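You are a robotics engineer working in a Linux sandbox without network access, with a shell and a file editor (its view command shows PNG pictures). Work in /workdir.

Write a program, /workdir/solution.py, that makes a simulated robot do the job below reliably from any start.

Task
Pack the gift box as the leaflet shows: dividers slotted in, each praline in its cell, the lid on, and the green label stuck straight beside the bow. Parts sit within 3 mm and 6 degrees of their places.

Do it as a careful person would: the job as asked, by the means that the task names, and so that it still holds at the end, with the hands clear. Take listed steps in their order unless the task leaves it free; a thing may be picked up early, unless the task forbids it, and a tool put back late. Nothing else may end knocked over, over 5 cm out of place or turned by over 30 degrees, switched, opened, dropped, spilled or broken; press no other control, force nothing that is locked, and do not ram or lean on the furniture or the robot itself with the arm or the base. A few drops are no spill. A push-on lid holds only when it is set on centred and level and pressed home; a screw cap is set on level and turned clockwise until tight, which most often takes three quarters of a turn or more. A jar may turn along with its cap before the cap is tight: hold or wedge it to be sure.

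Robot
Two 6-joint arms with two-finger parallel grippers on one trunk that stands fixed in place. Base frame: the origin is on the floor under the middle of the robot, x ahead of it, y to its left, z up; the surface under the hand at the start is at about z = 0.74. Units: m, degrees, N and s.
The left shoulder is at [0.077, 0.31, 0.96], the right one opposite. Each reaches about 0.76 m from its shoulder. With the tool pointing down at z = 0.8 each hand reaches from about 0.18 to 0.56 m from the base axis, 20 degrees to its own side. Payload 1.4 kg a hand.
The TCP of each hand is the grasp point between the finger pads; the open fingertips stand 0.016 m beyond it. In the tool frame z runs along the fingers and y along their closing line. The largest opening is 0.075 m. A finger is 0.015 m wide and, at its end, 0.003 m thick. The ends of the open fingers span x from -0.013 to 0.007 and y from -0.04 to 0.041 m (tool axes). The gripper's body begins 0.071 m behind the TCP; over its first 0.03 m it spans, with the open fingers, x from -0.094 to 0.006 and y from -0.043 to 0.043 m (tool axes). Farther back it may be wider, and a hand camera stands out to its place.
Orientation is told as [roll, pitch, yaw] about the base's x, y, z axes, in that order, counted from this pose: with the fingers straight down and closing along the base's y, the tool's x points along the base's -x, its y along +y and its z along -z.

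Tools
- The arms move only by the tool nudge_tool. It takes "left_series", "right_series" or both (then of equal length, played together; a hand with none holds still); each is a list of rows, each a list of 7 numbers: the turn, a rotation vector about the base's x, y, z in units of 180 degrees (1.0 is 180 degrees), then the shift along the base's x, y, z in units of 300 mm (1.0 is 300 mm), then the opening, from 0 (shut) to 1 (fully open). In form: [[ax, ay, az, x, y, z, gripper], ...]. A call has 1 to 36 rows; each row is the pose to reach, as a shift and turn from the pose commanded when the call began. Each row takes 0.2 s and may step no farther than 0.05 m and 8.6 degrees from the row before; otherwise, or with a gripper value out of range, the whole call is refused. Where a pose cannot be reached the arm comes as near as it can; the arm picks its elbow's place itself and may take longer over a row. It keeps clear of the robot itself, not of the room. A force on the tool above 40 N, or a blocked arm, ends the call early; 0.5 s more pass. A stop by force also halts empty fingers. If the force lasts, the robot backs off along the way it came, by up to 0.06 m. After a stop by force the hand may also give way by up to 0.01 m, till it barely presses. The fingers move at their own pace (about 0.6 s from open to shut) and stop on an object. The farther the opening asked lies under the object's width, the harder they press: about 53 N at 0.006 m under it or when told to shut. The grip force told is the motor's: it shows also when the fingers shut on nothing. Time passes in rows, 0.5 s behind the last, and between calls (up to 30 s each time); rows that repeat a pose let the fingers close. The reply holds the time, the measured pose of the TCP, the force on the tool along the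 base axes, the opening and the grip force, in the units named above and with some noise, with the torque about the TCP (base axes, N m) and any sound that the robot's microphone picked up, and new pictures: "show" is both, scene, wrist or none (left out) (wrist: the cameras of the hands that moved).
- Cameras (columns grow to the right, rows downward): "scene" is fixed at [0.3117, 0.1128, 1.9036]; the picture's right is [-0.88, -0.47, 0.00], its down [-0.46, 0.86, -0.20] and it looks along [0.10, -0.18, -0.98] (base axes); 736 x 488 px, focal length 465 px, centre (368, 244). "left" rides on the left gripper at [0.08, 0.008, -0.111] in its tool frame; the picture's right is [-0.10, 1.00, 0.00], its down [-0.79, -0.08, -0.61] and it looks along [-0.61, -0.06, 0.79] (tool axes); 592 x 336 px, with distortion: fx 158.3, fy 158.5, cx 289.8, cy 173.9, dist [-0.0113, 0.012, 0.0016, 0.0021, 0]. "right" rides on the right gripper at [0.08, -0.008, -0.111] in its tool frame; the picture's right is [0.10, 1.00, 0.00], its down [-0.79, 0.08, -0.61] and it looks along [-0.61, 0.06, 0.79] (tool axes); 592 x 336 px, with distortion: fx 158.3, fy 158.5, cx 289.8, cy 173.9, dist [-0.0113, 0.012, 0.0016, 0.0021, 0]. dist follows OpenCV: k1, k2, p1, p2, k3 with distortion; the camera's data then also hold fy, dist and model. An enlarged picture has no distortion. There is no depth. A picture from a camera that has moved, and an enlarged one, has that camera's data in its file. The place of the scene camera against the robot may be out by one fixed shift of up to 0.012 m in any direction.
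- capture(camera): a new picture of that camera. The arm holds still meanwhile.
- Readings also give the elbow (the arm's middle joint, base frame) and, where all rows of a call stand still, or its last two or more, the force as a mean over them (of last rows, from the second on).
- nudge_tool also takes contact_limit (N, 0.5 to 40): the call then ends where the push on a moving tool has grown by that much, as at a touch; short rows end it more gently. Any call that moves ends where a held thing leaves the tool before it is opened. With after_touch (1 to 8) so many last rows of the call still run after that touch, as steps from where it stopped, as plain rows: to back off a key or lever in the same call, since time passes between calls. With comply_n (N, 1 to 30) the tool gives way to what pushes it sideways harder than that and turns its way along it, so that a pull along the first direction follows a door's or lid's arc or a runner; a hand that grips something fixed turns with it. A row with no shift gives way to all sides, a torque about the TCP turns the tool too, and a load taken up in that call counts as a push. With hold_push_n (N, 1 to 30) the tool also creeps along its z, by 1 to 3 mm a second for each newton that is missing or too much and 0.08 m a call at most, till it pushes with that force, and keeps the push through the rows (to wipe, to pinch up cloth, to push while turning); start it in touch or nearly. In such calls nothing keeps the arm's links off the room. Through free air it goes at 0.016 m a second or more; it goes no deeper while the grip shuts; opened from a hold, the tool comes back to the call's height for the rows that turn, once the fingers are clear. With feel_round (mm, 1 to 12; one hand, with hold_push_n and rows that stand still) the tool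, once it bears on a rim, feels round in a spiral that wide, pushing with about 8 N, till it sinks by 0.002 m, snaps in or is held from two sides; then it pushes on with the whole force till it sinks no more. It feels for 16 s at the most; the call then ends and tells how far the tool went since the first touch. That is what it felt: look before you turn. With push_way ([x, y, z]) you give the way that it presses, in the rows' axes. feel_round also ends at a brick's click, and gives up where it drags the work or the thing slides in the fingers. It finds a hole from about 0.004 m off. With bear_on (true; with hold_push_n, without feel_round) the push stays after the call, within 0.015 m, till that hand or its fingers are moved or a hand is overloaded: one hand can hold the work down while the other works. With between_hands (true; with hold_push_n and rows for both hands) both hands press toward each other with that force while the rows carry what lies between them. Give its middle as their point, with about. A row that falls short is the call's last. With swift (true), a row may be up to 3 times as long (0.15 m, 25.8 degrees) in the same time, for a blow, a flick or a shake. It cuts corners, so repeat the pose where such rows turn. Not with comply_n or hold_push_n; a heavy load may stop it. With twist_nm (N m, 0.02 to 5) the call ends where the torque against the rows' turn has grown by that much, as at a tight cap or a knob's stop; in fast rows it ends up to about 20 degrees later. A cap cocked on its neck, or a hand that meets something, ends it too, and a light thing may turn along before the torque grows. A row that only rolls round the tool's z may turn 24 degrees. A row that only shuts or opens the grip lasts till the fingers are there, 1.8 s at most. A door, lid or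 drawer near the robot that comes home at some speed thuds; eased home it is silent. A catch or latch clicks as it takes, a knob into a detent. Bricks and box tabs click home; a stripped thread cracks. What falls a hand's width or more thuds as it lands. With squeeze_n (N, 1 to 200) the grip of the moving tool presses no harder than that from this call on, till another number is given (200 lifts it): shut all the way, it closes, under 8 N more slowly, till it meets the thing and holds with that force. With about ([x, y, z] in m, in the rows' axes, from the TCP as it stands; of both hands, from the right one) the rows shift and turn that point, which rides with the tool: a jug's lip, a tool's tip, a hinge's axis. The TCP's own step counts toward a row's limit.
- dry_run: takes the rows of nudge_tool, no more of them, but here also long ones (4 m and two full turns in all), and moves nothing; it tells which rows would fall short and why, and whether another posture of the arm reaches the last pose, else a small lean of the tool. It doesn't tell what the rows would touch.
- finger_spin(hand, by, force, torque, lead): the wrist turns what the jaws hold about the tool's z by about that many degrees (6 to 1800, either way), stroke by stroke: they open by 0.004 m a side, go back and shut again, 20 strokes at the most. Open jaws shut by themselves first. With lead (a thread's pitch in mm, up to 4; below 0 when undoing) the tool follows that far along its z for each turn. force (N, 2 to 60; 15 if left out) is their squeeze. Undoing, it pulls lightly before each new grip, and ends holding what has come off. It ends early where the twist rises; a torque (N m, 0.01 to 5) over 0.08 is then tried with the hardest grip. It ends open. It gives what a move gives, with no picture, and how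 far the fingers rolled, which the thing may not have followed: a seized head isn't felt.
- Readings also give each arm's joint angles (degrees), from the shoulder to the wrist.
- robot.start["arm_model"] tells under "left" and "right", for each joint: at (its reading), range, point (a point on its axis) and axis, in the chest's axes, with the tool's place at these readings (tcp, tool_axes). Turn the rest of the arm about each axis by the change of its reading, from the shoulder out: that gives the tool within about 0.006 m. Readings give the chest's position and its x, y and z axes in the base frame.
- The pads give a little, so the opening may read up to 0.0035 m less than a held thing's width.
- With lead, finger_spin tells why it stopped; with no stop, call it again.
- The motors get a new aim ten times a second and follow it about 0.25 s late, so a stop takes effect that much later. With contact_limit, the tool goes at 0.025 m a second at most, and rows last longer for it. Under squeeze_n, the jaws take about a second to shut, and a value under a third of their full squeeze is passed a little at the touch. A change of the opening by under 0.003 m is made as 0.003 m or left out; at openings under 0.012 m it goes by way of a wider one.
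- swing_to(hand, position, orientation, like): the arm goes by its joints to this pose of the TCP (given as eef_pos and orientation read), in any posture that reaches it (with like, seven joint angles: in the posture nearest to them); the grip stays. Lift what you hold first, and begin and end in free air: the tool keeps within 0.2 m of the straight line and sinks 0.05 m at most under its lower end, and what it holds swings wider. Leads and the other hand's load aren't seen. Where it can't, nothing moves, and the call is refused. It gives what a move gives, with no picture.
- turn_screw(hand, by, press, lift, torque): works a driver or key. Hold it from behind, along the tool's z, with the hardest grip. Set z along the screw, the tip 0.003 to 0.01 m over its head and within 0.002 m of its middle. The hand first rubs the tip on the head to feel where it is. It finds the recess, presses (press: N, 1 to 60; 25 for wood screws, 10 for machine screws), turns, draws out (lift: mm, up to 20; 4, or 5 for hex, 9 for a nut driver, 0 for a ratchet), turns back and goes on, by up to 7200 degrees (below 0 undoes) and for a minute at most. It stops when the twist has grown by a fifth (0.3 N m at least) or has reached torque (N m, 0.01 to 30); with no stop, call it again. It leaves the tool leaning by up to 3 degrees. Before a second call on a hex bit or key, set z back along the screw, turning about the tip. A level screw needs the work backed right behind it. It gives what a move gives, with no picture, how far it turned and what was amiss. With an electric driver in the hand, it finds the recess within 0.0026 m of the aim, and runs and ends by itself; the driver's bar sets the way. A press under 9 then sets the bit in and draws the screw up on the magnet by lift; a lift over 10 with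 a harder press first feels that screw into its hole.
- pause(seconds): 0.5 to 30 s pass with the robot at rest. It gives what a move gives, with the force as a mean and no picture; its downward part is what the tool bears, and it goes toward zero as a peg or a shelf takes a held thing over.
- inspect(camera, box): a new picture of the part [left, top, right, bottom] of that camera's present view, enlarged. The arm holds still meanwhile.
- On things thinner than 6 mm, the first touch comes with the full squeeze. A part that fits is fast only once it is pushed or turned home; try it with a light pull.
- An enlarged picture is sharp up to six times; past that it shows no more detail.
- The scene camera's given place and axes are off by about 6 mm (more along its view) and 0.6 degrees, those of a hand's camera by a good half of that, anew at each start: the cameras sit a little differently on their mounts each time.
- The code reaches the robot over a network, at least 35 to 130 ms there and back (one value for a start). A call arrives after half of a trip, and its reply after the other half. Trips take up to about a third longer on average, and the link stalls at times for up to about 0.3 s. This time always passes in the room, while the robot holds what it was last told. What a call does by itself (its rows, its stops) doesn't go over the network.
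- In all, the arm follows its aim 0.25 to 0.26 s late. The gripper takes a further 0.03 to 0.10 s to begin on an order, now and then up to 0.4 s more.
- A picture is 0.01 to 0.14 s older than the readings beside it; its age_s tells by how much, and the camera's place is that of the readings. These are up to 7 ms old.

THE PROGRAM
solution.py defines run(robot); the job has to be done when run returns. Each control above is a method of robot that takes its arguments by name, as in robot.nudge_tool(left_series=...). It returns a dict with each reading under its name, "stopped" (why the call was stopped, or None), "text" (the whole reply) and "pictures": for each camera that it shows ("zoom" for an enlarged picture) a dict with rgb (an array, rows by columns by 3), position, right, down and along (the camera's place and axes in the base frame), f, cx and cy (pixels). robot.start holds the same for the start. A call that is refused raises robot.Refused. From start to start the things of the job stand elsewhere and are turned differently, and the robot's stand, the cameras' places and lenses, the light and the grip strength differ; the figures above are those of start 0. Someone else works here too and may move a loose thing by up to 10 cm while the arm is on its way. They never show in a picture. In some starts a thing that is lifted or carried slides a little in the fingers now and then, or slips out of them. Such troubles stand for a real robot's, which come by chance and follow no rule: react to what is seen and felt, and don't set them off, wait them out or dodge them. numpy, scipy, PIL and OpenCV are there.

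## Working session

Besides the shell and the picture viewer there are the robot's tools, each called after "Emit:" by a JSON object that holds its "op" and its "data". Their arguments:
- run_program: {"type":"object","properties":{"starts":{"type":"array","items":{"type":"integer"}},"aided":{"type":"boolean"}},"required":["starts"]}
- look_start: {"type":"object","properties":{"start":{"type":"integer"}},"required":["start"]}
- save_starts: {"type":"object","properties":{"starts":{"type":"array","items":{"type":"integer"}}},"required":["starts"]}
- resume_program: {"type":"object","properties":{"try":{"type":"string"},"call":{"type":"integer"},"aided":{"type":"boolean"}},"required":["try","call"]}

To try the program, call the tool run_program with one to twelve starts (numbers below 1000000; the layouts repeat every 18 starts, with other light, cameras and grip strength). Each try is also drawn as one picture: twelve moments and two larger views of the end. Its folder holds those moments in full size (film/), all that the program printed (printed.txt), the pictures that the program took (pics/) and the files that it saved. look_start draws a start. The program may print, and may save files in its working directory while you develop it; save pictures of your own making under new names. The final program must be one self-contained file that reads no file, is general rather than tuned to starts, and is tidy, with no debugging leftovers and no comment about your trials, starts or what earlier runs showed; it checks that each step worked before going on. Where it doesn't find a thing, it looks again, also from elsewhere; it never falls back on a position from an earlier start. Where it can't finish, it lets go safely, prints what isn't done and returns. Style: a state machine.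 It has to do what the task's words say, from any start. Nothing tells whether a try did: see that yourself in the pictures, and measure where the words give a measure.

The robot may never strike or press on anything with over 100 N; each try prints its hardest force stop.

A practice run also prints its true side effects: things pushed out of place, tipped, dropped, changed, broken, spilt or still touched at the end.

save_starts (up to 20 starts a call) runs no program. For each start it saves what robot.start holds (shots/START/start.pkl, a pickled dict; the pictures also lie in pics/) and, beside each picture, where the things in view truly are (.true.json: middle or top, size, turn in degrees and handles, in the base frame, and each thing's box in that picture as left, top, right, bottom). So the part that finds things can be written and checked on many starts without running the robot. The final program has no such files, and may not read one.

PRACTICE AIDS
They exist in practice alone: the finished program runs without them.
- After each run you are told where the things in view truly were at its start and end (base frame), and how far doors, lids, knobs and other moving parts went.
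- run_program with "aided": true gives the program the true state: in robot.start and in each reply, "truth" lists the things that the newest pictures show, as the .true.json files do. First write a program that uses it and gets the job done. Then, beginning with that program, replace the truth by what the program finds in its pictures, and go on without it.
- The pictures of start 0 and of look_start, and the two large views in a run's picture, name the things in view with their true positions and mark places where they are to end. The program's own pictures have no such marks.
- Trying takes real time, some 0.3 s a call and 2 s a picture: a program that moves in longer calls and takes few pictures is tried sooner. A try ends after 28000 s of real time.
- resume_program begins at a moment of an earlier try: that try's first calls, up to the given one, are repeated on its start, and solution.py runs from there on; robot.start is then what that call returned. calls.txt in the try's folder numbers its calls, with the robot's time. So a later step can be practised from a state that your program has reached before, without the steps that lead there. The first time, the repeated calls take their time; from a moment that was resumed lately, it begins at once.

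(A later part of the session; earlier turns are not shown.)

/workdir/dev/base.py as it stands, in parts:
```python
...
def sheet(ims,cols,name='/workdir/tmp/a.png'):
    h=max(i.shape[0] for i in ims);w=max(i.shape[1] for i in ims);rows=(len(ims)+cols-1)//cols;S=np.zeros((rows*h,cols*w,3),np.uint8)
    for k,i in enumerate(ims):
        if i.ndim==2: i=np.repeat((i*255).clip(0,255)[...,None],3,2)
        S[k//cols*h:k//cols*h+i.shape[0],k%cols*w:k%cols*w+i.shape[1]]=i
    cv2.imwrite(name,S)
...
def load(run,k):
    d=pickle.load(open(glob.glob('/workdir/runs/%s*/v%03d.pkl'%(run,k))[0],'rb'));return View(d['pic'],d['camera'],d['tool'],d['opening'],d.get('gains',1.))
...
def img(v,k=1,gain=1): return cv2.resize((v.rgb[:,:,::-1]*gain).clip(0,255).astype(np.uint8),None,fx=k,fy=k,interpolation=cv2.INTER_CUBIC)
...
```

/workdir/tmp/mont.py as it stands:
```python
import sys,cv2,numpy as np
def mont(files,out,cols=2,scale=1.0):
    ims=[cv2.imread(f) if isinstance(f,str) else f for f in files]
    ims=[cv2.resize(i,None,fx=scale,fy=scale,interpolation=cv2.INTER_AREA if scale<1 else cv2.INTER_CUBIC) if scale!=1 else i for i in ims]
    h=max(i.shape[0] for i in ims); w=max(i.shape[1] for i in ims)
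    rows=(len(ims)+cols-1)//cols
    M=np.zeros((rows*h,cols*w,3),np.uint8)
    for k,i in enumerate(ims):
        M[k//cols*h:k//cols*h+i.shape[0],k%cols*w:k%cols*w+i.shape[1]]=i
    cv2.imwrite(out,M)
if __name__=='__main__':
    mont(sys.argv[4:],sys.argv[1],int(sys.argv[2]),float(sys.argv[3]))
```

```bash
cd /workdir; cat src/e_calib.py src/f_room.py src/g_cell.py
```

```text
# ---------------------------------------------------------------------------- calibration

TABLE_HUE = (0.02, -0.15)
FINGERTIPS = np.array([(0.006, y, z) for y in (-0.045, 0.045) for z in (0.016, -0.012)])


def calibrate_mount(arm):
    """Finds the camera's true place on the hand from the look of the open fingertips, if it can."""
    view = arm.look(apply(arm.pose, FINGERTIPS))
    tool, view.tool = view.tool, None
    fit = track(view, finger_edges, tool, [0.005] * 3 + [0.3] * 3, (30, 16, 8, 4, 2))
    LOG("mount %.2f" % fit.share, V(inv(tool) @ fit.pose))  #DEV
    if fit.share > 0.7:
        arm.mount = inv(fit.pose) @ view.camera
    return fit.share > 0.7


def balance_colours(arm):
    """Scales the camera's colours so that the table, which fills most of this view, looks as usual."""
    arm.gains = np.ones(3)
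    view = arm.look([(x, y, TABLE) for x in (0.25, 0.42) for y in (-0.15, 0.15)], 0)
    bright = view.light > np.percentile(view.light, 40)
    gains = np.exp([TABLE_HUE[0] - np.median(view.u[bright]), 0, TABLE_HUE[1] - np.median(view.v[bright])])
    arm.gains = gains / gains.mean()


def calibrate_joints(arm, sightings, box, box_spread):
    """Finds the arm's errors with which all sightings agree on one box that stands on the table.

    The errors are joint offsets and a displacement, which together leave the TCP nearly right in
    the middle of the work area. A sighting is (joint readings, box in the tool's frame, covariance).
    Returns the box's pose and how far the sightings, but for the worst, are off it.
    """
    scale = np.r_[0.7, 1, 1, 2.5, 2, 2.5, [0.004] * 3, box_spread]
    whiteners = [inv(np.linalg.cholesky(4 * covariance + np.diag([0.001] * 3 + [0.25] * 3) ** 2))
                 for _, _, covariance in sightings]
    middle = arm.stated.inverse(arm.facing((0.42, 0.1 * arm.stated.side, 0.86), 10))

    def unpack(x):
        moved = arm.stated.forward(middle + x[:6]) - arm.stated.forward(middle)
        return Kinematics(arm.stated.side, x[6:9] - moved[:3, 3]), box @ pose((x[9], x[10], 0), UP * x[11])

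    def errors(x):
        model, placed = unpack(x)
        return np.array([as_vector(inv(model.forward(q + x[:6]) @ seen) @ placed) for q, seen, _ in sightings])

    def misses(y):
        scaled = [white @ error for white, error in zip(whiteners, errors(y * scale))]
        return np.concatenate([y] + [miss / (1 + miss @ miss / 12) ** 0.25 for miss in scaled])
    x = least_squares(misses, np.zeros(12), max_nfev=30).x * scale
    (arm.model, placed), arm.offsets = unpack(x), x[:6]
    return placed, float(np.sort(norm(errors(x)[:, :3], axis=1))[-2])


# ---------------------------------------------------------------------------- keeping clear


@dataclass
class Solid:
    """An upright block with rounded vertical edges that stands on its frame's origin."""
    frame: np.ndarray
    size: tuple
    radius: float = 0.0

    def distance(self, points):
        local = (points - self.frame[:3, 3]) @ self.frame[:3, :3]
        flat = np.abs(local[:, :2]) - np.array(self.size[:2]) / 2 + self.radius
        beside = norm(np.maximum(flat, 0), axis=1) + np.minimum(flat.max(1), 0) - self.radius
        above = local[:, 2] - self.size[2]
        return np.hypot(np.maximum(beside, 0), np.maximum(above, 0)) + np.minimum(np.maximum(beside, above), 0)


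TABLE_TOP = Solid(shift(z=TABLE), (9, 9, 0))
ROBOT_BASE = Solid(shift(z=TABLE), (0.33, 0.85, 0.113))


@lru_cache(maxsize=None)
def hand_spheres(opening):
    """The hand as rows of (x, y, z, radius) in the tool's frame."""
    depths, backs, thicknesses = FINGER_SECTIONS[::-1].T
    rows = []
    for z in (FINGERTIP, 0.011, 0.006, 0.0, -0.008, -0.018, -0.03, -0.048, -0.068):
        back, thickness = np.interp(z, depths, backs), np.interp(z, depths, thicknesses)
        for x in np.linspace(0.006, back, 3 + int(-back / 0.012)):
            rows += [(x, side * (opening / 2 + y), z, 0) for side in (-1, 1) for y in (0, thickness)]
    rows += [(x, y, -0.086, 0.016) for x in (-0.08, -0.044, -0.008) for y in (-0.03, 0, 0.03)]
    rows += [(-0.044, 0, z, 0.04) for z in (-0.13, -0.17)]
    rows += [(x, 0, -0.121, 0.008) for x in (0.02, 0.04, 0.06)] + [(0.088, 0, -0.121, 0.018)]
    return np.array(rows)


def clearance(tool, spheres, solids):
    points = apply(tool, spheres[:, :3])
    return min((solid.distance(points) - spheres[:, 3]).min() for solid in solids)


def crowding(room, wanted):
    """What it costs to have less room than wanted; touching is out of the question."""
    return np.inf if room < 0.0005 else 4 * max(1 - room / wanted, 0) ** 2


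def best_of(options, cost):
    """The lowest total cost and its choice. An option is (base cost, *choice); cost(*choice) adds to it."""
    lowest, best = np.inf, None
    for base, *choice in sorted(options, key=lambda option: option[0]):
        if base >= lowest:
            break
        total = base + cost(*choice)
        if total < lowest:
            lowest, best = total, choice
    return lowest, best


def cheapest(options, cost, what):
    best = best_of(options, cost)[1]
    if best is None:
        raise Setback("there is no way to " + what)
    return best[0] if len(best) == 1 else best


def box_walls(box):
    walls = [(shift(y=side * (BOX_WIDTH - WALL) / 2), (BOX_LENGTH, WALL, BOX_HEIGHT)) for side in (-1, 1)]
    walls += [(shift(x=side * (BOX_LENGTH - WALL) / 2), (WALL, BOX_WIDTH, BOX_HEIGHT)) for side in (-1, 1)]
    return [Solid(box @ frame, size) for frame, size in walls]


def footprint(thing, frame=np.eye(4), step=0.02):
    """Points all over the underside of a thing, as spheres without a radius."""
    xs, ys = (np.linspace(-side / 2, side / 2, 2 + int(side / step)) for side in thing.size[:2])
    return np.pad(apply(frame, [(x, y, 0.002) for x in xs for y in ys]), ((0, 0), (0, 1)))


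def plate_grip(along, depth, tilt, turn):
    """The tool on an upright plate that runs along x, with the fingers' lowest corner at this height."""
    lean = rot_z(turn) @ rot_y(-tilt) @ FINGERS_DOWN @ shift(z=-FINGERTIP)
    return shift(along, 0, depth + 0.006 * abs(np.sin(np.radians(tilt)))) @ lean


def praline_grip(direction, tilt, roll, height, opening):
    """The tool round a praline's axis, with the lowest corner of the open fingers at this height."""
    lean = rot_z(direction) @ rot_y(-tilt) @ rot_z(roll) @ FINGERS_DOWN @ shift(z=0.004 - FINGERTIP)
    corners = [(x, side * (opening / 2 + 0.003), FINGERTIP) for x in (-0.005, 0.006) for side in (-1, 1)]
    return shift(z=height - apply(lean, corners)[:, 2].min()) @ lean


# ---------------------------------------------------------------------------- the workplace

WORK_AREA = (0.2, 0.84, -0.72, 0.55)
PRALINE_AREA = (0.2, 0.84, -0.3, 0.55)
TRAVEL_HEIGHTS = (0.79, 0.81, 0.84, 0.87, 0.91)
# Where on the table the cameras are aimed, in this order, to search for each thing.
LOOKOUTS = {BOX: ((0.44, -0.12), (0.33, -0.25), (0.45, 0.05), (0.55, -0.2)),
            RACK: ((0.52, -0.42), (0.44, -0.52), (0.6, -0.32)),
            LID: ((0.6, -0.08), (0.5, -0.2), (0.6, 0.08), (0.38, 0.05)),
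            LABEL: ((0.52, 0.38), (0.44, 0.44), (0.58, 0.28))}


def level(frame):
    return pose(frame[:3, 3], UP * yaw_of(frame))


def raised(frame, by):
    return shift(z=by) @ frame


def resting_pose(arm):
    return arm.facing((0.3, 0.4 * arm.model.side, 0.95), 10)


@dataclass
class Load:
    """What a hand holds: the thing, its frame in the tool's frame and where it is meant to go."""
    arm: Arm
    thing: object
    held: np.ndarray
    goal: object = None

    @property
    def pose(self):
        return self.arm.pose @ self.held

    def tool(self, frame):
        return frame @ inv(self.held)


class Workplace:
    """The two arms, what they know of the things on the table, and how they look and get about."""

    def __init__(self, robot):
        readings = dict(robot.start)
        self.left, self.right = Arm(robot, readings, "left"), Arm(robot, readings, "right")
        self.known = {}
        self.loose, self.packed, self.slotted = [], [], []
        self.parked, self.load = set(), None

    def solids(self, *without):
        """Everything that the hands must keep clear of, but for the things named."""
        def whole(shape, frame):
            if shape is BOX:
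                return box_walls(frame)
            if shape is LABEL:
                return [Solid(at((*apply(frame, (0.038, 0, 0))[:2], TABLE), frame), (0.14, 0.12, DISPENSER_HEIGHT))]
            extra = [Solid(frame, (0.064, 0.02, LID_HEIGHT + 0.018))] if shape is LID else []
            return [Solid(frame, shape.size)] + extra
        solids = [TABLE_TOP, ROBOT_BASE]
        for shape, frame in self.known.items():
            solids += whole(shape, frame) if shape not in without else []
        for divider in DIVIDERS:
            holder, frame = (BOX, divider.place) if divider in self.slotted else (RACK, divider.slot)
            if holder in self.known and holder not in without and divider not in without:
                solids.append(Solid(self.known[holder] @ frame, divider.size))
        frames = [praline.pose for praline in self.loose if praline not in without]
        frames += [self.known[BOX] @ cell.pose for cell in self.packed if cell not in without]
        return solids + [Solid(frame, Praline.size, 0.0145) for frame in frames]

    def cost(self, arm, tool, opening, solids, wanted=0.012):
        strain = arm.model.strain(tool)
        return strain if np.isinf(strain) else strain + crowding(clearance(tool, hand_spheres(opening), solids), wanted)

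    def travel(self, arm, target, lowest=0.81, alone=True):
        """Goes up, across by the joints and down again, as low as the hand and its load stay clear."""
        if alone:
            self.park(self.right if arm is self.left else self.left)
        self.parked.discard(arm.name)
        spheres, solids, start = hand_spheres(round(arm.opening, 3)), self.solids(), arm.pose
        if self.load and self.load.arm is arm:
            spheres, solids = np.vstack([spheres, footprint(self.load.thing, self.load.held)]), self.solids(self.load.thing)
        for height in [height for height in TRAVEL_HEIGHTS if height >= lowest]:
            above, over = (raised(end, max(height - end[2, 3], 0)) for end in (start, target))
            up, down = arm.model.line(start, above, 0.02), arm.model.line(over, target, 0.02)
            count = int(max(np.abs(down[0] - up[-1]).max() / 5, gap(above, over)[0] / 0.04)) + 1
            across = np.linspace(up[-1], arm.model.line(over, over, 1)[0], count + 1)
            if min(clearance(arm.model.forward(q), spheres, solids) for q in across) > 0.012:
                break
        arm.follow([*up, *across[1:], *down])

    def park(self, arm):
        if arm.name not in self.parked:
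            self.travel(arm, resting_pose(arm), 0.84, alone=False)
            self.parked.add(arm.name)

    def viewpoint(self, arm, point, distance, tilt=0, turn=0):
        """A pose from which the camera sees a point this far ahead of the fingers."""
        solids = self.solids()
        options = [(extra / 30, arm.facing(point, tilt + extra, turn) @ shift(z=-distance)) for extra in range(0, 64, 4)]
        return cheapest(options, lambda tool: self.cost(arm, tool, FULL_OPENING, solids, 0.04), "look from there")

    def overview(self, arm, point, distance=0.24):
        """Goes to take a wide picture of the table around a point."""
        self.travel(arm, self.viewpoint(arm, (*point[:2], TABLE), distance))
        return arm.look(apply(arm.pose, [(x, y, 0.24) for x in (0.1, -0.14) for y in (-0.27, 0.27)]), 0)

    def arm_for(self, point):
        return self.left if point[1] > 0.04 and self.left.calibrated else self.right

    def recognise(self, view, shape, area, yaw=0):
        """The fit of a thing that stands somewhere in this area, if the picture shows it."""
        score, guess = search(view, shape.pattern, area, np.arange(-90, 90, 4) + yaw)
        guess = raised(guess, DISPENSER_HEIGHT if shape is LABEL else 0)
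        fit = track(view, shape.edges, guess, [0.015] * 3 + [4] * 3, (24, 12, 6, 3, 2))
        LOG("recognise", shape.name, "%.2f %.2f" % (score, fit.share), V(fit.pose))  #DEV
        return fit if score > 0.55 and fit.share > shape.share else None

    def find(self, shape):
        """Searches the table for a thing, beginning where it was last seen."""
        last = self.known.get(shape)
        for point in ([] if last is None else [last[:2, 3]]) + list(LOOKOUTS[shape]):
            view = self.overview(self.arm_for(point), point)
            fit = self.recognise(view, shape, WORK_AREA, 0 if last is None else yaw_of(last))
            if fit:
                self.known[shape] = level(fit.pose)
                return self.known[shape]
        raise Setback("the %s is not to be seen" % shape.name)

    def measure(self, arm, shape, view=None):
        """Measures a known thing from where the arm is. Returns how far it is from where it was."""
        last = self.known[shape]
        view = view or arm.look(apply(last, shape.corners))
        fit = track(view, shape.edges, last, [0.005] * 3 + [1.5] * 3, (16, 8, 4, 2, 2))
        LOG("measure", shape.name, "%.2f" % fit.share, V(fit.pose))  #DEV
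        if fit.share < shape.share:
            fit = self.recognise(view, shape, around(last[:3, 3], 0.12), yaw_of(last))
        if not fit:
            raise Setback("the %s is not where it was" % shape.name)
        self.known[shape] = fit.pose
        return norm(apply(fit.pose, shape.corners) - apply(last, shape.corners), axis=1).max()

    def hover(self, arm, shape, target):
        """Goes to target(), a pose that depends on where a thing is, until a look shows the thing there."""
        for _ in range(5):
            self.travel(arm, target())
            if self.measure(arm, shape) < 0.008:
                return
        raise Setback("the %s keeps moving" % shape.name)

    def approach(self, arm, shape, grip, opening):
        """Brings the open fingers to a grip on a known thing, after a last look from just above."""
        arm.grip = opening / FULL_OPENING
        self.hover(arm, shape, lambda: raised(self.known[shape] @ grip, 0.03))
        target = self.known[shape] @ grip
        arm.line(raised(target, 0.018), raised(target, 0.001), step=0.008)
        arm.settle(target, 0.001, 0.0012, 4)

    def let_go(self, arm, opening, rise=0.04):
        self.load = None
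        arm.open_to(opening)
        arm.line(raised(arm.pose, 0.015), raised(arm.pose, rise), step=0.008)

    def note_pralines(self, view, area=PRALINE_AREA):
        """Brings the list of loose pralines up to date for the part of the table in this picture."""
        def shown(point):
            pixels = view.project(cuboid(0.04, 0.04, 0.025) + point)
            return (area[0] < point[0] - 0.01 < area[1] - 0.02 and area[2] < point[1] - 0.01 < area[3] - 0.02
                    and view.holds(pixels, 4).all() and view.sample(view.clear, pixels[None]).all())
        solids = [Solid(frame, (*shape.size[:2], 1)) for shape, frame in self.known.items() if shape in (BOX, RACK)]
        fresh = []
        for _, point, kind in sorted(((*spot, kind) for kind in KINDS for spot in kind.spots(view, area)),
                                     key=lambda spot: -spot[0]):
            if (all(solid.distance(point[None])[0] > 0.006 for solid in solids)
                    and all(norm(point - other.pose[:3, 3]) > 0.02 for other in fresh)):
                same = [old for old in self.loose if old.kind is kind and norm(point - old.pose[:3, 3]) < 0.018]
                fresh.append(same[0] if same and same[0] not in fresh else Praline(kind, pose(point)))
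        self.loose = fresh + [old for old in self.loose if not shown(old.pose[:3, 3])
                              and all(gap(old.pose, new.pose)[0] > 0.022 for new in fresh)]

    def measure_praline(self, arm, praline):
        """Measures a loose praline from close by. Returns how far it is from where it was."""
        last, kind = praline.pose, praline.kind
        view = arm.look(apply(last, cuboid(*praline.size)), 0.03)
        near = [point for _, point in kind.spots(view, around(last[:3, 3], 0.03))]
        point = min(near, key=lambda point: norm(point - last[:3, 3]), default=last[:3, 3])
        fit = kind.fit(view, at((*point[:2], last[2, 3]), level(last)), (0.01, 0.01, 0.003, 2, 2, 15 if kind.flats else 0.1),
                       np.arange(0, kind.flats or 1, 15))
        LOG("praline", kind.name, len(near), "%.2f" % fit.share, V(fit.pose))  #DEV
        if fit.share < 0.3:
            self.note_pralines(self.overview(arm, last[:2, 3], 0.2))
            raise Setback("the %s praline is not where it was" % kind.name)
        praline.pose = level(fit.pose)
        return gap(praline.pose, last)[0]

    def calibrate(self, arm):
        """Learns the arm's camera and joints from its own fingers and from five looks at the box."""
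        side = arm.model.side
        arm.open_to(FULL_OPENING)
        self.travel(arm, at((0.36, 0.1 * side, 1.0), rot_y(-15) @ FINGERS_DOWN))
        balance_colours(arm)
        for point in ((0.25, 0.22), (0.27, 0.36), (0.26, 0.08), (0.3, 0.48)):
            self.travel(arm, at((point[0], point[1] * side, 0.88), FINGERS_DOWN))
            if calibrate_mount(arm):
                break
        else:
            raise Setback("the fingertips are not seen clearly")
        first = BOX not in self.known
        box = self.find(BOX) if first else self.known[BOX]
        box, sightings = at((*box[:2, 3], TABLE), level(box)), []
        for tilt, turn in ((10, 0), (30, -50), (5, 55), (35, 35), (5, -35)):
            self.travel(arm, self.viewpoint(arm, box[:3, 3], 0.21, tilt, turn) @ shift(x=0.03))
            view = arm.look(apply(box, BOX.corners), 0.03)
            fit = self.recognise(view, BOX, around(box[:3, 3], 0.12), yaw_of(box))
            if fit:
                sightings.append((arm.model.inverse(view.tool) - arm.offsets, inv(view.tool) @ fit.pose, fit.covariance))
        if len(sightings) >= 4:
            box, error = calibrate_joints(arm, sightings, box, (0.03, 0.03, 5) if first else (0.003, 0.003, 0.5))
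            LOG("calibrated", arm.name, arm.offsets, V(box), "%.1f" % (error * 1e3))  #DEV
            self.known[BOX], arm.calibrated = box, error < 0.004
        if not arm.calibrated:
            raise Setback("the looks at the box do not agree")
```

```bash
cd /workdir; cat src/h_job.py; cat dev/base.py dev/trace.py; cat build.sh
```

```text
# ---------------------------------------------------------------------------- the job

WORK_POSE = (0.355, -0.16, 150)
STAGE = (0.31, 0.03)
PLATE_OPENING, PRALINE_OPENING, CELL_OPENING = 0.02, 0.044, 0.028
DIVIDER_GRIP, CELL_GRIP, PRALINE_SQUEEZE = 0.0085, 0.012, 3
ATTEMPTS = 6


def pinch(arm, thickness, what, force=200):
    width = arm.close(force)
    LOG("pinch", width)  #DEV
    if not 0.8 * thickness - 0.001 < width < 1.2 * thickness + 0.0015:
        raise Setback("the fingers missed the " + what)


class Packer(Workplace):
    """The states of the job. Each does one step, checks it and returns the next state."""

    def __init__(self, robot):
        super().__init__(robot)
        self.box_set, self.rack_pulled, self.placed = False, None, None

    def start(self):
        for arm in (self.left, self.right):
            arm.swing(resting_pose(arm))
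        self.parked = {"left", "right"}
        return self.choose

    def choose(self):
        """Goes on with the first thing that is not done."""
        for undone, state in ((not self.right.calibrated, self.calibrate_right),
                              (not self.box_set, self.set_box if LID in self.known else self.survey_near),
                              (not self.left.calibrated, self.calibrate_left),
                              (len(self.slotted) < len(DIVIDERS), self.show_divider if self.load else self.take_divider),
                              (LABEL not in self.known, self.survey_far),
                              (self.placed, self.check_praline),
                              (len(self.packed) < len(CELLS), self.carry_praline if self.load else self.take_praline)):
            if undone:
                return state
        return None

    def recover(self):
        """Lifts the hands off the work after a setback. A hand keeps what it still holds."""
        for arm in (self.right, self.left):
            if arm.name not in self.parked:
                if not (self.load and self.load.arm is arm and arm.opening > 0.0005):
                    self.load = None if self.load and self.load.arm is arm else self.load
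                    arm.open_to(arm.opening + 0.006)
                arm.line(raised(arm.pose, np.clip(0.83 - arm.pose[2, 3], 0.005, 0.05)), step=0.006, free=False)
        return self.choose

    # ------------------------------------------------------------------------ getting ready

    def calibrate_right(self):
        self.calibrate(self.right)
        return self.choose

    def calibrate_left(self):
        self.calibrate(self.left)
        return self.choose

    def survey_near(self):
        self.find(RACK)
        for point in ((0.3, -0.03), (0.46, 0.0)):
            self.note_pralines(self.overview(self.right, point))
        self.find(LID)
        return self.choose

    def survey_far(self):
        self.find(LABEL)
        for point in ((0.52, 0.26), (0.36, 0.32), (0.36, 0.08), (0.5, 0.08)):
            self.note_pralines(self.overview(self.left, point))
        LOG([(p.kind.name[0], V(p.pose)[:2]) for p in self.loose])  #DEV
        return self.choose

    def set_box(self):
        """Carries the empty box by a wall to a free place that suits both arms."""
        arm, box, solids = self.right, self.known[BOX], self.solids(BOX)
        x, y, yaw = WORK_POSE
        places = [(norm([dx / 0.04, dy / 0.05, turn / 20]) ** 2, pose((x + dx, y + dy, TABLE), UP * (yaw + turn)))
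                  for dx, dy, turn in product(np.arange(-0.015, 0.05, 0.015), np.arange(-0.06, 0.1, 0.015), range(-10, 31, 10))]
        place = cheapest(places, lambda frame: 3 * crowding(clearance(frame, footprint(BOX), solids[1:]), 0.05),
                         "find room for the box")
        grips = [(tilt / 60, shift(y=side * (BOX_WIDTH - WALL) / 2) @ plate_grip(along, BOX_HEIGHT - 0.012, tilt, turn), place @ rot_z(flip))
                 for side, along, tilt, turn, flip in product((-1, 1), (-PITCH / 2, PITCH / 2), range(0, 41, 10), (0, 180), (0, 180))]
        grip, goal = cheapest(grips, lambda grip, goal: sum(self.cost(arm, frame @ grip, PLATE_OPENING, solids)
                                                            for frame in (box, goal)), "take the box")
        self.approach(arm, BOX, grip, PLATE_OPENING)
        pinch(arm, WALL, "box")
        self.load = Load(arm, BOX, inv(grip))
        self.travel(arm, raised(goal @ grip, 0.012), 0.79)
        self.known[BOX] = self.load.pose
        self.measure(arm, BOX)
        arm.line(goal @ inv(self.known[BOX]) @ arm.pose, step=0.004, free=False)
        self.let_go(arm, PLATE_OPENING)
        self.known[BOX] = place
        if self.measure(arm, BOX) > 0.02:
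            raise Setback("the box is not at its working place")
        self.box_set = True
        return self.choose

    # ------------------------------------------------------------------------ dividers

    def divider_grip(self, divider, rack):
        """The best way to move a divider: (cost, (grip, its place in the box's frame))."""
        arm, solids = self.right, self.solids(divider)
        spots = (-PITCH / 2, PITCH / 2) if divider is LONG_DIVIDER else (-0.016, -0.012, 0.012, 0.016)
        grips = [(tilt, plate_grip(along, DIVIDER_GRIP, tilt, turn))
                 for along, tilt, turn in product(spots, range(-10, 36, 5), (0, 180))]
        options = [(abs(tilt) / 40 + arm.model.strain(rack @ divider.slot @ grip), grip, divider.place @ rot_z(flip))
                   for tilt, grip in grips for flip in (0, 180)]
        return best_of(options, lambda grip, place: self.cost(arm, self.known[BOX] @ place @ grip, 0.008, solids, 0.005))

    def take_divider(self):
        """Draws the next divider out of the rack; a rack that was pulled near is first pushed back with it."""
        arm = self.right
        divider = DIVIDERS[len(self.slotted)]
        back = inv(self.rack_pulled) if self.rack_pulled is not None and divider is not LONG_DIVIDER else np.eye(4)
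        cost, way = self.divider_grip(divider, self.known[RACK] @ back)
        LOG("divider", round(cost, 2))  #DEV
        if cost > 2:
            return self.pull_rack
        grip, place = way
        self.approach(arm, RACK, divider.slot @ grip, PLATE_OPENING)
        pinch(arm, DIVIDER_THICKNESS, "divider")
        if back[:3, 3].any():
            self.slide_rack(back)
            self.rack_pulled = None
        self.load = Load(arm, divider, inv(grip), place)
        arm.line(raised(arm.pose, 0.012), step=0.003, free=False)
        return self.show_divider

    def slide_rack(self, move):
        rack = self.known[RACK]
        self.known[RACK] = level(rack) @ move @ inv(level(rack)) @ rack
        self.right.line(self.known[RACK] @ inv(rack) @ self.right.pose, step=0.005, free=False)

    def pull_rack(self):
        """Pulls the rack by a short divider, just far enough to bring the next divider within reach."""
        arm, rack, solids = self.right, level(self.known[RACK]), self.solids(RACK)[1:]
        wanted, *others = DIVIDERS[len(self.slotted):]
        ways = [(other, *self.divider_grip(other, rack)) for other in others]
        grip = cheapest([(cost + 30 * abs(other.slot[1, 3]), other.slot @ way[0]) for other, cost, way in ways if way],
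                        lambda _: 0, "reach the rack")
        moves = [(np.hypot(x, y) / 0.04, shift(x, y)) for x, y in product(np.arange(-0.12, 0, 0.015), np.arange(-0.06, 0.07, 0.02))]
        move = cheapest(moves, lambda move: self.divider_grip(wanted, rack @ move)[0] + arm.model.strain(rack @ move @ grip)
                        + crowding(clearance(rack @ move, footprint(RACK), solids), 0.02), "bring the rack within reach")
        LOG("pull", V(move))  #DEV
        self.approach(arm, RACK, grip, PLATE_OPENING)
        pinch(arm, DIVIDER_THICKNESS, "divider")
        self.slide_rack(move)
        self.rack_pulled = move if self.rack_pulled is None else self.rack_pulled @ move
        self.let_go(arm, PLATE_OPENING)
        self.measure(arm, RACK)
        return self.choose

    def show_divider(self):
        """The left camera measures from the side how the divider sits in the right hand."""
        arm, eye, load, divider = self.right, self.left, self.load, self.load.thing
        point = self.known[BOX][:3, 3] + UP * 0.11
        sideways = [(0, load.tool(pose(point, UP * (eye.model.azimuth(point) + turn)))) for turn in (-90, 90)]
        self.travel(arm, cheapest(sideways, arm.model.strain, "show a divider"))
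        self.travel(eye, eye.facing(point, 64) @ shift(0.035, 0, -0.15), alone=False)
        view = eye.look(apply(load.pose, cuboid(*divider.size)), 0.02)
        plate = track(view, divider.edges, load.pose, (0.01, 0.006, 0.01, 1, 10, 2), (40, 24, 12, 6, 3, 2))
        fingers = track(view, pinching_edges, at(load.tool(plate.pose)[:3, 3], arm.pose),
                        (0.008, 0.0003, 0.008, 0.2, 1, 0.2), (20, 12, 6, 3, 2))
        grip = inv(plate.pose) @ fingers.pose
        LOG("shown %.2f %.2f" % (plate.share, fingers.share), V(grip @ load.held), V(inv(arm.pose) @ fingers.pose))  #DEV
        if min(plate.share, fingers.share) < 0.5:
            raise Setback("the divider is not seen clearly in the fingers")
        load.held = inv(at(grip[:3, 3] * (1, 0, 1), rot_y(rotation_vector(grip @ load.held)[1]) @ inv(load.held)))
        return self.insert_divider

    def insert_divider(self):
        """Dips one end under the rim, feels the wall with it and sways the divider down into its guides."""
        arm, load, divider = self.right, self.load, self.load.thing
        way = np.sign(apply(inv(load.held), arm.mount[:3, 3])[0])
        # The long divider's guides have no funnels, so its ends find them one after the other.
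        slant, dip, sway, rounds = (14, 5, 3.5, np.eye(2)) if divider is LONG_DIVIDER else (6.5, 3, 2, np.ones((1, 2)))

        def tool(push, depths, sways=(0, 0)):
            """Millimetres: the push along the divider, the depths of its ends under the rim, and their sways."""
            corner = shift(way * (divider.length / 2 + push / 1e3), sways[0] / 1e3, BOX_HEIGHT - FLOOR - depths[0] / 1e3)
            turn = way * np.degrees([0, depths[0] - depths[1], sways[0] - sways[1]]) / 1e3 / divider.length
            return load.tool(self.known[BOX] @ load.goal @ corner @ pose(turn=turn) @ shift(-way * divider.length / 2))
        self.hover(arm, BOX, lambda: tool(-3, (-12, -12 - slant)))
        arm.settle(tool(-3, (-5, -5 - slant)), 0.0008)
        depths = np.array([6.0, 4.0])
        arm.line(tool(-3, (dip, dip - slant)), tool(2, (dip, dip - slant)), tool(2, depths), step=0.002, free=False)
        arm.settle(tool(0.5, depths), 0.001, tries=3)
        for ends in rounds:
            arm.line(*[tool(0.5, depths + ends * 1.8 * k, ends * sway * side)
                       for k, side in enumerate((-1, 1, -1, 1, -1, 0.5, 0), 1)], step=0.0008, free=False)
            depths = depths + ends * 12.6
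        for depth, allowed in ((22, 0.008), (30, 0.004)):
            arm.line(tool(0, (depth, depth)), step=0.003, free=False)
            height = (inv(self.known[BOX] @ load.goal) @ load.pose)[2, 3]
            LOG("height", V(inv(self.known[BOX] @ load.goal) @ load.pose), arm.readings["right_ft_force"])  #DEV
            if height > allowed:
                raise Setback("a divider stands %.0f mm high" % (height * 1e3))
        self.let_go(arm, 0.008)
        self.slotted.append(divider)
        return self.choose

    # ------------------------------------------------------------------------ pralines

    def open_cells(self):
        """The empty cells of the row that is being filled."""
        row = CELLS[:len(KINDS)] if len(self.packed) < len(KINDS) else CELLS[len(KINDS):]
        return {cell.kind: cell for cell in row if cell not in self.packed}

    def fetch_grip(self, arm, praline):
        """The best grip to bring a loose praline near: (cost, (grip, no place in the box))."""
        solids, kind, frame = self.solids(praline), praline.kind, praline.pose
        radial = arm.model.azimuth(frame[:3, 3]) - yaw_of(frame)
        directions = np.arange(90, 450, kind.flats) if kind.flats else radial + np.arange(-90, 91, 15)
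        grips = [(abs(tilt - 15) / 40 + abs(wrap(direction - radial)) / 150 + abs(roll) / 10,
                  praline_grip(direction, tilt, roll, 0.007, PRALINE_OPENING))
                 for direction, tilt, roll in product(directions, range(0, 66, 5), (0,))]
        return best_of([(cost + arm.model.strain(frame @ grip), grip, None) for cost, grip in grips],
                       lambda grip, _: crowding(clearance(frame @ grip, hand_spheres(PRALINE_OPENING), solids), 0.007))

    def packing_grip(self, arm, praline):
        """The best grip to put a praline into its cell: (cost, (grip, its place in the box's frame))."""
        solids, kind, box = self.solids(praline), praline.kind, self.known[BOX]
        cell, options = self.open_cells()[kind], []
        for direction, tilt in product((-90, 90), (10, 15, 20, 25)):
            grip = praline_grip(direction, tilt, 0, CELL_GRIP, kind.width)
            placing = abs(tilt - 15) / 20 + arm.model.strain(box @ cell.pose @ grip)
            options += [(placing + arm.model.strain(praline.pose @ rot_z(turn) @ grip), rot_z(turn) @ grip, cell.pose @ rot_z(-turn))
                        for turn in np.arange(0, 360 * np.isfinite(placing), kind.period or 15)]
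        return best_of([(cost + abs(wrap(heading(-(praline.pose @ grip)[:3, 0]) - arm.model.azimuth(praline.pose[:3, 3]))) / 150, grip, place)
                        for cost, grip, place in options],
                       lambda grip, _: crowding(clearance(praline.pose @ grip, hand_spheres(PRALINE_OPENING), solids), 0.007))

    def take_praline(self):
        """Takes a staged praline for its cell, or else the handiest one that the row needs."""
        needed = [praline for praline in self.loose if praline.kind in self.open_cells()]
        if not needed:
            del self.known[LABEL]
            raise Setback("a praline is not to be seen")
        options = [(norm(praline.pose[:2, 3] - arm.model.shoulder[:2]) / 0.1, arm, praline, self.fetch_grip)
                   for praline in needed for arm in (self.left, self.right)]
        options += [(-9, self.right, praline, self.packing_grip) for praline in needed if praline.staged]
        arm, praline, plan = cheapest(options, lambda arm, praline, plan: plan(arm, praline)[0], "reach a praline")
        arm.grip, moved = PRALINE_OPENING / FULL_OPENING, np.inf
        for _ in range(6):
            cost, way = plan(arm, praline)
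            if not way:
                raise Setback("there is no grip on the %s praline" % praline.kind.name)
            target = praline.pose @ way[0]
            distance, angle = gap(arm.pose, raised(target, 0.03))
            if moved < 0.012 and distance < 0.015 and angle < 20:
                break
            self.travel(arm, raised(target, 0.03), 0.79)
            moved = self.measure_praline(arm, praline)
        else:
            raise Setback("the %s praline keeps moving" % praline.kind.name)
        LOG("take", arm.name, plan.__name__, "%.2f" % cost, V(way[0]))  #DEV
        arm.line(raised(target, 0.02), raised(target, 0.001), step=0.008)
        arm.settle(target, 0.001, 0.0015, 3)
        pinch(arm, praline.kind.width, "praline", PRALINE_SQUEEZE)
        self.loose.remove(praline)
        self.load = Load(arm, praline, inv(arm.pose) @ praline.pose, way[1])
        return self.carry_praline

    def carry_praline(self):
        return self.stage_praline if self.load.goal is None else self.place_praline

    def stage_praline(self):
        """Sets the praline down on a free spot, turned so that the right hand can pack it."""
        load, solids = self.load, self.solids()
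        arm, praline = load.arm, load.thing

        def cost(frame):
            total = self.cost(arm, load.tool(frame), PRALINE_OPENING, solids)
            return total if np.isinf(total) else total + self.packing_grip(self.right, Praline(praline.kind, frame))[0]
        radial = yaw_of(load.pose) - heading(-arm.pose[:3, 0])
        points = np.array([(x, y, TABLE) for x, y in product(np.arange(0.25, 0.5, 0.03), np.arange(-0.06, 0.16, 0.03))])
        rooms = np.min([solid.distance(points) for solid in solids[1:]], axis=0) - Praline.size[0] / 2
        frame = cheapest([(norm(point[:2] - STAGE) / 0.1 + crowding(room, 0.045) + abs(turn) / 100,
                           pose(point, UP * (arm.model.azimuth(point) + radial + turn)))
                          for point, room in zip(points, rooms) for turn in range(-90, 91, 15 if praline.kind.flats else 30)],
                         cost, "set a praline down")
        LOG("stage", V(frame))  #DEV
        self.travel(arm, load.tool(raised(frame, 0.012)), 0.79)
        arm.line(load.tool(raised(frame, 0.002)), step=0.004, free=False)
        praline.pose, praline.staged = at((*load.pose[:2, 3], TABLE), level(load.pose)), True
        self.loose.append(praline)
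        self.let_go(arm, PRALINE_OPENING, 0.03)
        return self.choose

    def place_praline(self):
        """Looks at the box and at the praline in the fingers, and sets the praline into its cell."""
        load, arm, kind = self.load, self.right, self.load.thing.kind
        self.hover(arm, BOX, lambda: load.tool(raised(self.known[BOX] @ load.goal, BOX_HEIGHT + 0.004)))
        frame = load.pose @ inv(load.goal) @ self.open_cells()[kind].pose
        fit = kind.fit(arm.look(apply(frame, cuboid(*Praline.size)), 0.02), frame,
                       (0.001, 0.004, 0.0007, 3, 0.3, 3 if kind.flats else 0.1), on_gold=True)
        LOG("in hand %.2f" % fit.share, V(inv(frame) @ fit.pose))  #DEV
        if fit.share > 0.3:
            load.held = inv(arm.pose) @ at(fit.pose[:3, 3], load.pose)
        target = load.tool(raised(self.known[BOX] @ load.goal, 0.0035))
        arm.line(raised(target, 0.02), raised(target, 0.001), step=0.005)
        arm.settle(target, 0.0006, 0.0015)
        LOG("release", V(inv(self.known[BOX] @ load.goal) @ load.pose))  #DEV
        # A wider opening would wedge the fingers in the cell.
        self.placed = self.open_cells()[kind]
        self.let_go(arm, CELL_OPENING)
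        return self.choose

    def check_praline(self):
        """Looks down into the cell."""
        arm, cell = self.right, self.placed
        box = self.known[BOX]
        above = [(0, box @ cell.pose @ rot_z(turn) @ shift(0.035, 0, 0.075) @ FINGERS_DOWN) for turn in (-90, 90)]
        self.travel(arm, cheapest(above, arm.model.strain, "look into a cell"))
        view = arm.look(apply(box, BOX.corners))
        self.measure(arm, BOX, view)
        frame = self.known[BOX] @ cell.pose
        fit = cell.kind.fit(view, frame, (0.004, 0.004, 0.0003, 0.3, 0.3, 8 if cell.kind.flats else 0.1), on_gold=True)
        LOG("check", cell.kind.name, "%.2f" % fit.share, V(inv(frame) @ fit.pose))  #DEV
        self.packed.append(cell)
        self.placed = None
        return self.choose


def run(robot):
    robot = WATCH(robot)  #DEV
    job = Packer(robot)
    state, setbacks = job.start, 0
    job, state = RESUME(robot, job, state)  #DEV
    while state:
        CHECKPOINT(robot, job, state)  #DEV
        try:
            state = state()
        except (Setback, robot.Refused) as trouble:
            LOG("SETBACK", trouble)  #DEV
            setbacks += 1
            state = job.recover if setbacks < ATTEMPTS else None
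# loads the src modules into the caller's namespace: exec(open('/workdir/dev/base.py').read())
import glob,pickle,json,sys,time
for _f in sorted(glob.glob('/workdir/src/*.py')): exec(compile(open(_f).read(),_f,'exec'))
np.set_printoptions(precision=2,suppress=True,linewidth=200)
LAST={}
def TRACE(view,points,found,misses,seen): LAST.update(view=view,points=points,found=found,misses=misses,seen=seen)
def drawn(k=1,box=None):
    im=cv2.resize(LAST['view'].rgb[:,:,::-1].clip(0,255).astype(np.uint8),None,fx=k,fy=k,interpolation=cv2.INTER_CUBIC)
    for q,m in zip(LAST['found'],LAST['misses']): cv2.circle(im,tuple(int(round(c)) for c in (q+.5)*k-.5),1 if k>1 else 0,(0,255,0) if abs(m)<.9 else (255,0,255),-1)
    return im if box is None else im[box[1]*k:box[3]*k,box[0]*k:box[2]*k]
def read_pose(rd,h):
    r,p,y=rd[h+'_orientation']; return at(rd[h+'_eef_pos'],rot_z(y)@rot_y(p)@rot_x(r)@FINGERS_DOWN)
def sheet(ims,cols,name='/workdir/tmp/a.png'):
    h=max(i.shape[0] for i in ims);w=max(i.shape[1] for i in ims);rows=(len(ims)+cols-1)//cols;S=np.zeros((rows*h,cols*w,3),np.uint8)
    for k,i in enumerate(ims):
        if i.ndim==2: i=np.repeat((i*255).clip(0,255)[...,None],3,2)
        S[k//cols*h:k//cols*h+i.shape[0],k%cols*w:k%cols*w+i.shape[1]]=i
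    cv2.imwrite(name,S)
def NOTE_VIEW(v,p,g): pass
def LOG(*a): pass
def V(T): return np.round(as_vector(T)*([1e3]*3+[1]*3),1).tolist()
def load(run,k):
    d=pickle.load(open(glob.glob('/workdir/runs/%s*/v%03d.pkl'%(run,k))[0],'rb'));return View(d['pic'],d['camera'],d['tool'],d['opening'],d.get('gains',1.))
def ck(run,n):
    class R: calls=0
    fixed={k:v for k,v in globals().items() if isinstance(v,(Shape,Divider)) or isinstance(v,type)}
    fixed.update({'K%d'%i:v for i,v in enumerate(KINDS)});fixed.update({'C%d'%i:v for i,v in enumerate(CELLS)});fixed.update({'S%d'%i:v for i,v in enumerate(SHORT_DIVIDERS)});fixed['robot']=R()
    class U(pickle.Unpickler):
        def persistent_load(self,k): return fixed[k]
    return U(open(glob.glob('/workdir/runs/%s*/ck%03d.pkl'%(run,n))[0],'rb')).load()[0]
def img(v,k=1,gain=1): return cv2.resize((v.rgb[:,:,::-1]*gain).clip(0,255).astype(np.uint8),None,fx=k,fy=k,interpolation=cv2.INTER_CUBIC)
def wire(im,v,T,size,col=(255,255,0),k=1):
    c=cuboid(*size);p=((v.project(apply(T,c))+.5)*k-.5)*16
    for i in range(8):
        for b in (1,2,4):
            if not i&b: cv2.line(im,tuple(int(x) for x in p[i]),tuple(int(x) for x in p[i|b]),col,1,cv2.LINE_AA,4)
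    return im


# ---- dev only
import pickle, time, os, io
np.set_printoptions(precision=2, suppress=True, linewidth=200)
VIEWS = []; COUNT = [0]; DEV = {}
def NOTE_VIEW(view, picture, gains):
    view.index = DEV['robot'].calls
    pickle.dump(dict(pic={k: v for k, v in picture.items()}, camera=view.camera, tool=view.tool, opening=view.opening, gains=gains), open('v%03d.pkl' % view.index, 'wb'))
def TRACE(view, points, found, misses, seen):
    im = view.rgb[:, :, ::-1].clip(0,255).astype(np.uint8).copy()
    for q, m in zip(found, misses): im[int(round(q[1])), int(round(q[0]))] = (0, 255, 0) if abs(m) < .9 else (255, 0, 255)
    COUNT[0] += 1; cv2.imwrite('t%03d_%03d.jpg' % (view.index, COUNT[0]), im, [1, 93])
def V(T): return np.round(as_vector(T) * ([1e3] * 3 + [1] * 3), 1).tolist()
def LOG(*a):
    with open('log.txt', 'a') as f: print('[%d]' % DEV['robot'].calls, *a, file=f)
class WATCH:
    def __init__(self, robot): self.inner, self.calls, self.start, self.Refused = robot, 0, robot.start, robot.Refused; DEV['robot'] = self
    def __getattr__(self, name):
        def call(**k):
            self.calls += 1; r = getattr(self.inner, name)(**k)
            if r.get('stopped'): LOG('STOPPED', r['stopped'])
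            if r.get('truth'): DEV['truth'] = r['truth']; pickle.dump(r['truth'], open('truth%03d.pkl' % self.calls, 'wb'))
            for line in r['text'].splitlines():
                if not line.startswith(('time_s', 'left_', 'right_', 'chest', 'left joints allow', 'right joints allow', 'taken')) and name != 'inspect': LOG('TEXT', line[:200])
            return r
        return call
def FIXED():
    d = {k: v for k, v in globals().items() if isinstance(v, (Shape, Divider))}
    d.update({'K%d' % i: v for i, v in enumerate(KINDS)}); d.update({'C%d' % i: v for i, v in enumerate(CELLS)}); d.update({'S%d' % i: v for i, v in enumerate(SHORT_DIVIDERS)})
    d.update({k: v for k, v in globals().items() if isinstance(v, type) and v.__module__ == Shape.__module__}); d['robot'] = DEV['robot']
    return d
def CHECKPOINT(robot, job, state):
    ids = {id(v): k for k, v in FIXED().items()}
    class P(pickle.Pickler):
        def persistent_id(self, o): return ids.get(id(o))
    LOG('STATE', state.__name__, job.left.readings.get('time_s'), round(time.time() - DEV.setdefault('t0', time.time())))
    with open('ck%03d.pkl' % robot.calls, 'wb') as f: P(f, 2).dump((job, state.__name__, robot.calls))
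def RESUME(robot, job, state):
    if not os.path.exists('/workdir/dev/resume.txt') or robot.start.get('time_s') == 0: return job, state
    fixed = FIXED()
    class U(pickle.Unpickler):
        def persistent_load(self, k): return fixed[k]
    path, *name = open('/workdir/dev/resume.txt').read().split()
    old, was, robot.calls = U(open(path, 'rb')).load()
    old.left.readings.update({k: v for k, v in robot.start.items() if k.startswith(('left_', 'right_', 'time'))})
    for k, v in job.__dict__.items(): old.__dict__.setdefault(k, v)
    return old, getattr(old, name[0] if name else was)
def SHOT(arm, points, border=.01): return arm.look(points, border)
def SCENE(job, P, size):
    r = DEV['robot']
    if 'scene' not in DEV: DEV['scene'] = View(r.capture(camera='scene')['pictures']['scene'])
    v = DEV['scene']; u = v.project(P); w = max(30, .65 * size * v.focal / norm(P - v.camera[:3, 3])); u = np.clip(u, [w, w * .663], v.size - [w, w * .663])
    p = r.inspect(camera='scene', box=[int(x) for x in (u[0] - w, u[1] - w * .663, u[0] + w, u[1] + w * .663)])['pictures']['zoom']
    cv2.imwrite('s%03d.png' % r.calls, p['rgb'][:, :, ::-1])
#!/bin/bash
# build.sh [exp.py ...] = dev build ; build.sh final = clean build
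cd /workdir
if [ "$1" = final ]; then cat src/*.py | grep -v '#DEV$' | grep -v '^#MASKS' > solution.py; else cat src/*.py dev/trace.py $@ > solution.py; fi
python3 -m py_compile solution.py && rm -rf __pycache__
```

```bash
cd /workdir; cat > tmp/x.py <<'E'
exec(open('/workdir/dev/base.py').read())
ims=[]
for k in (64,65,67,68,70,74,81,84):
    v=load('023',k); ims.append(img(v))
sheet(ims,2)
E
python3 tmp/x.py; python3 tmp/mont.py tmp/b.png 2 1 runs/023_start8/s077.png runs/023_start8/s079.png runs/023_start8/s082.png
```

```text
(no output)
```

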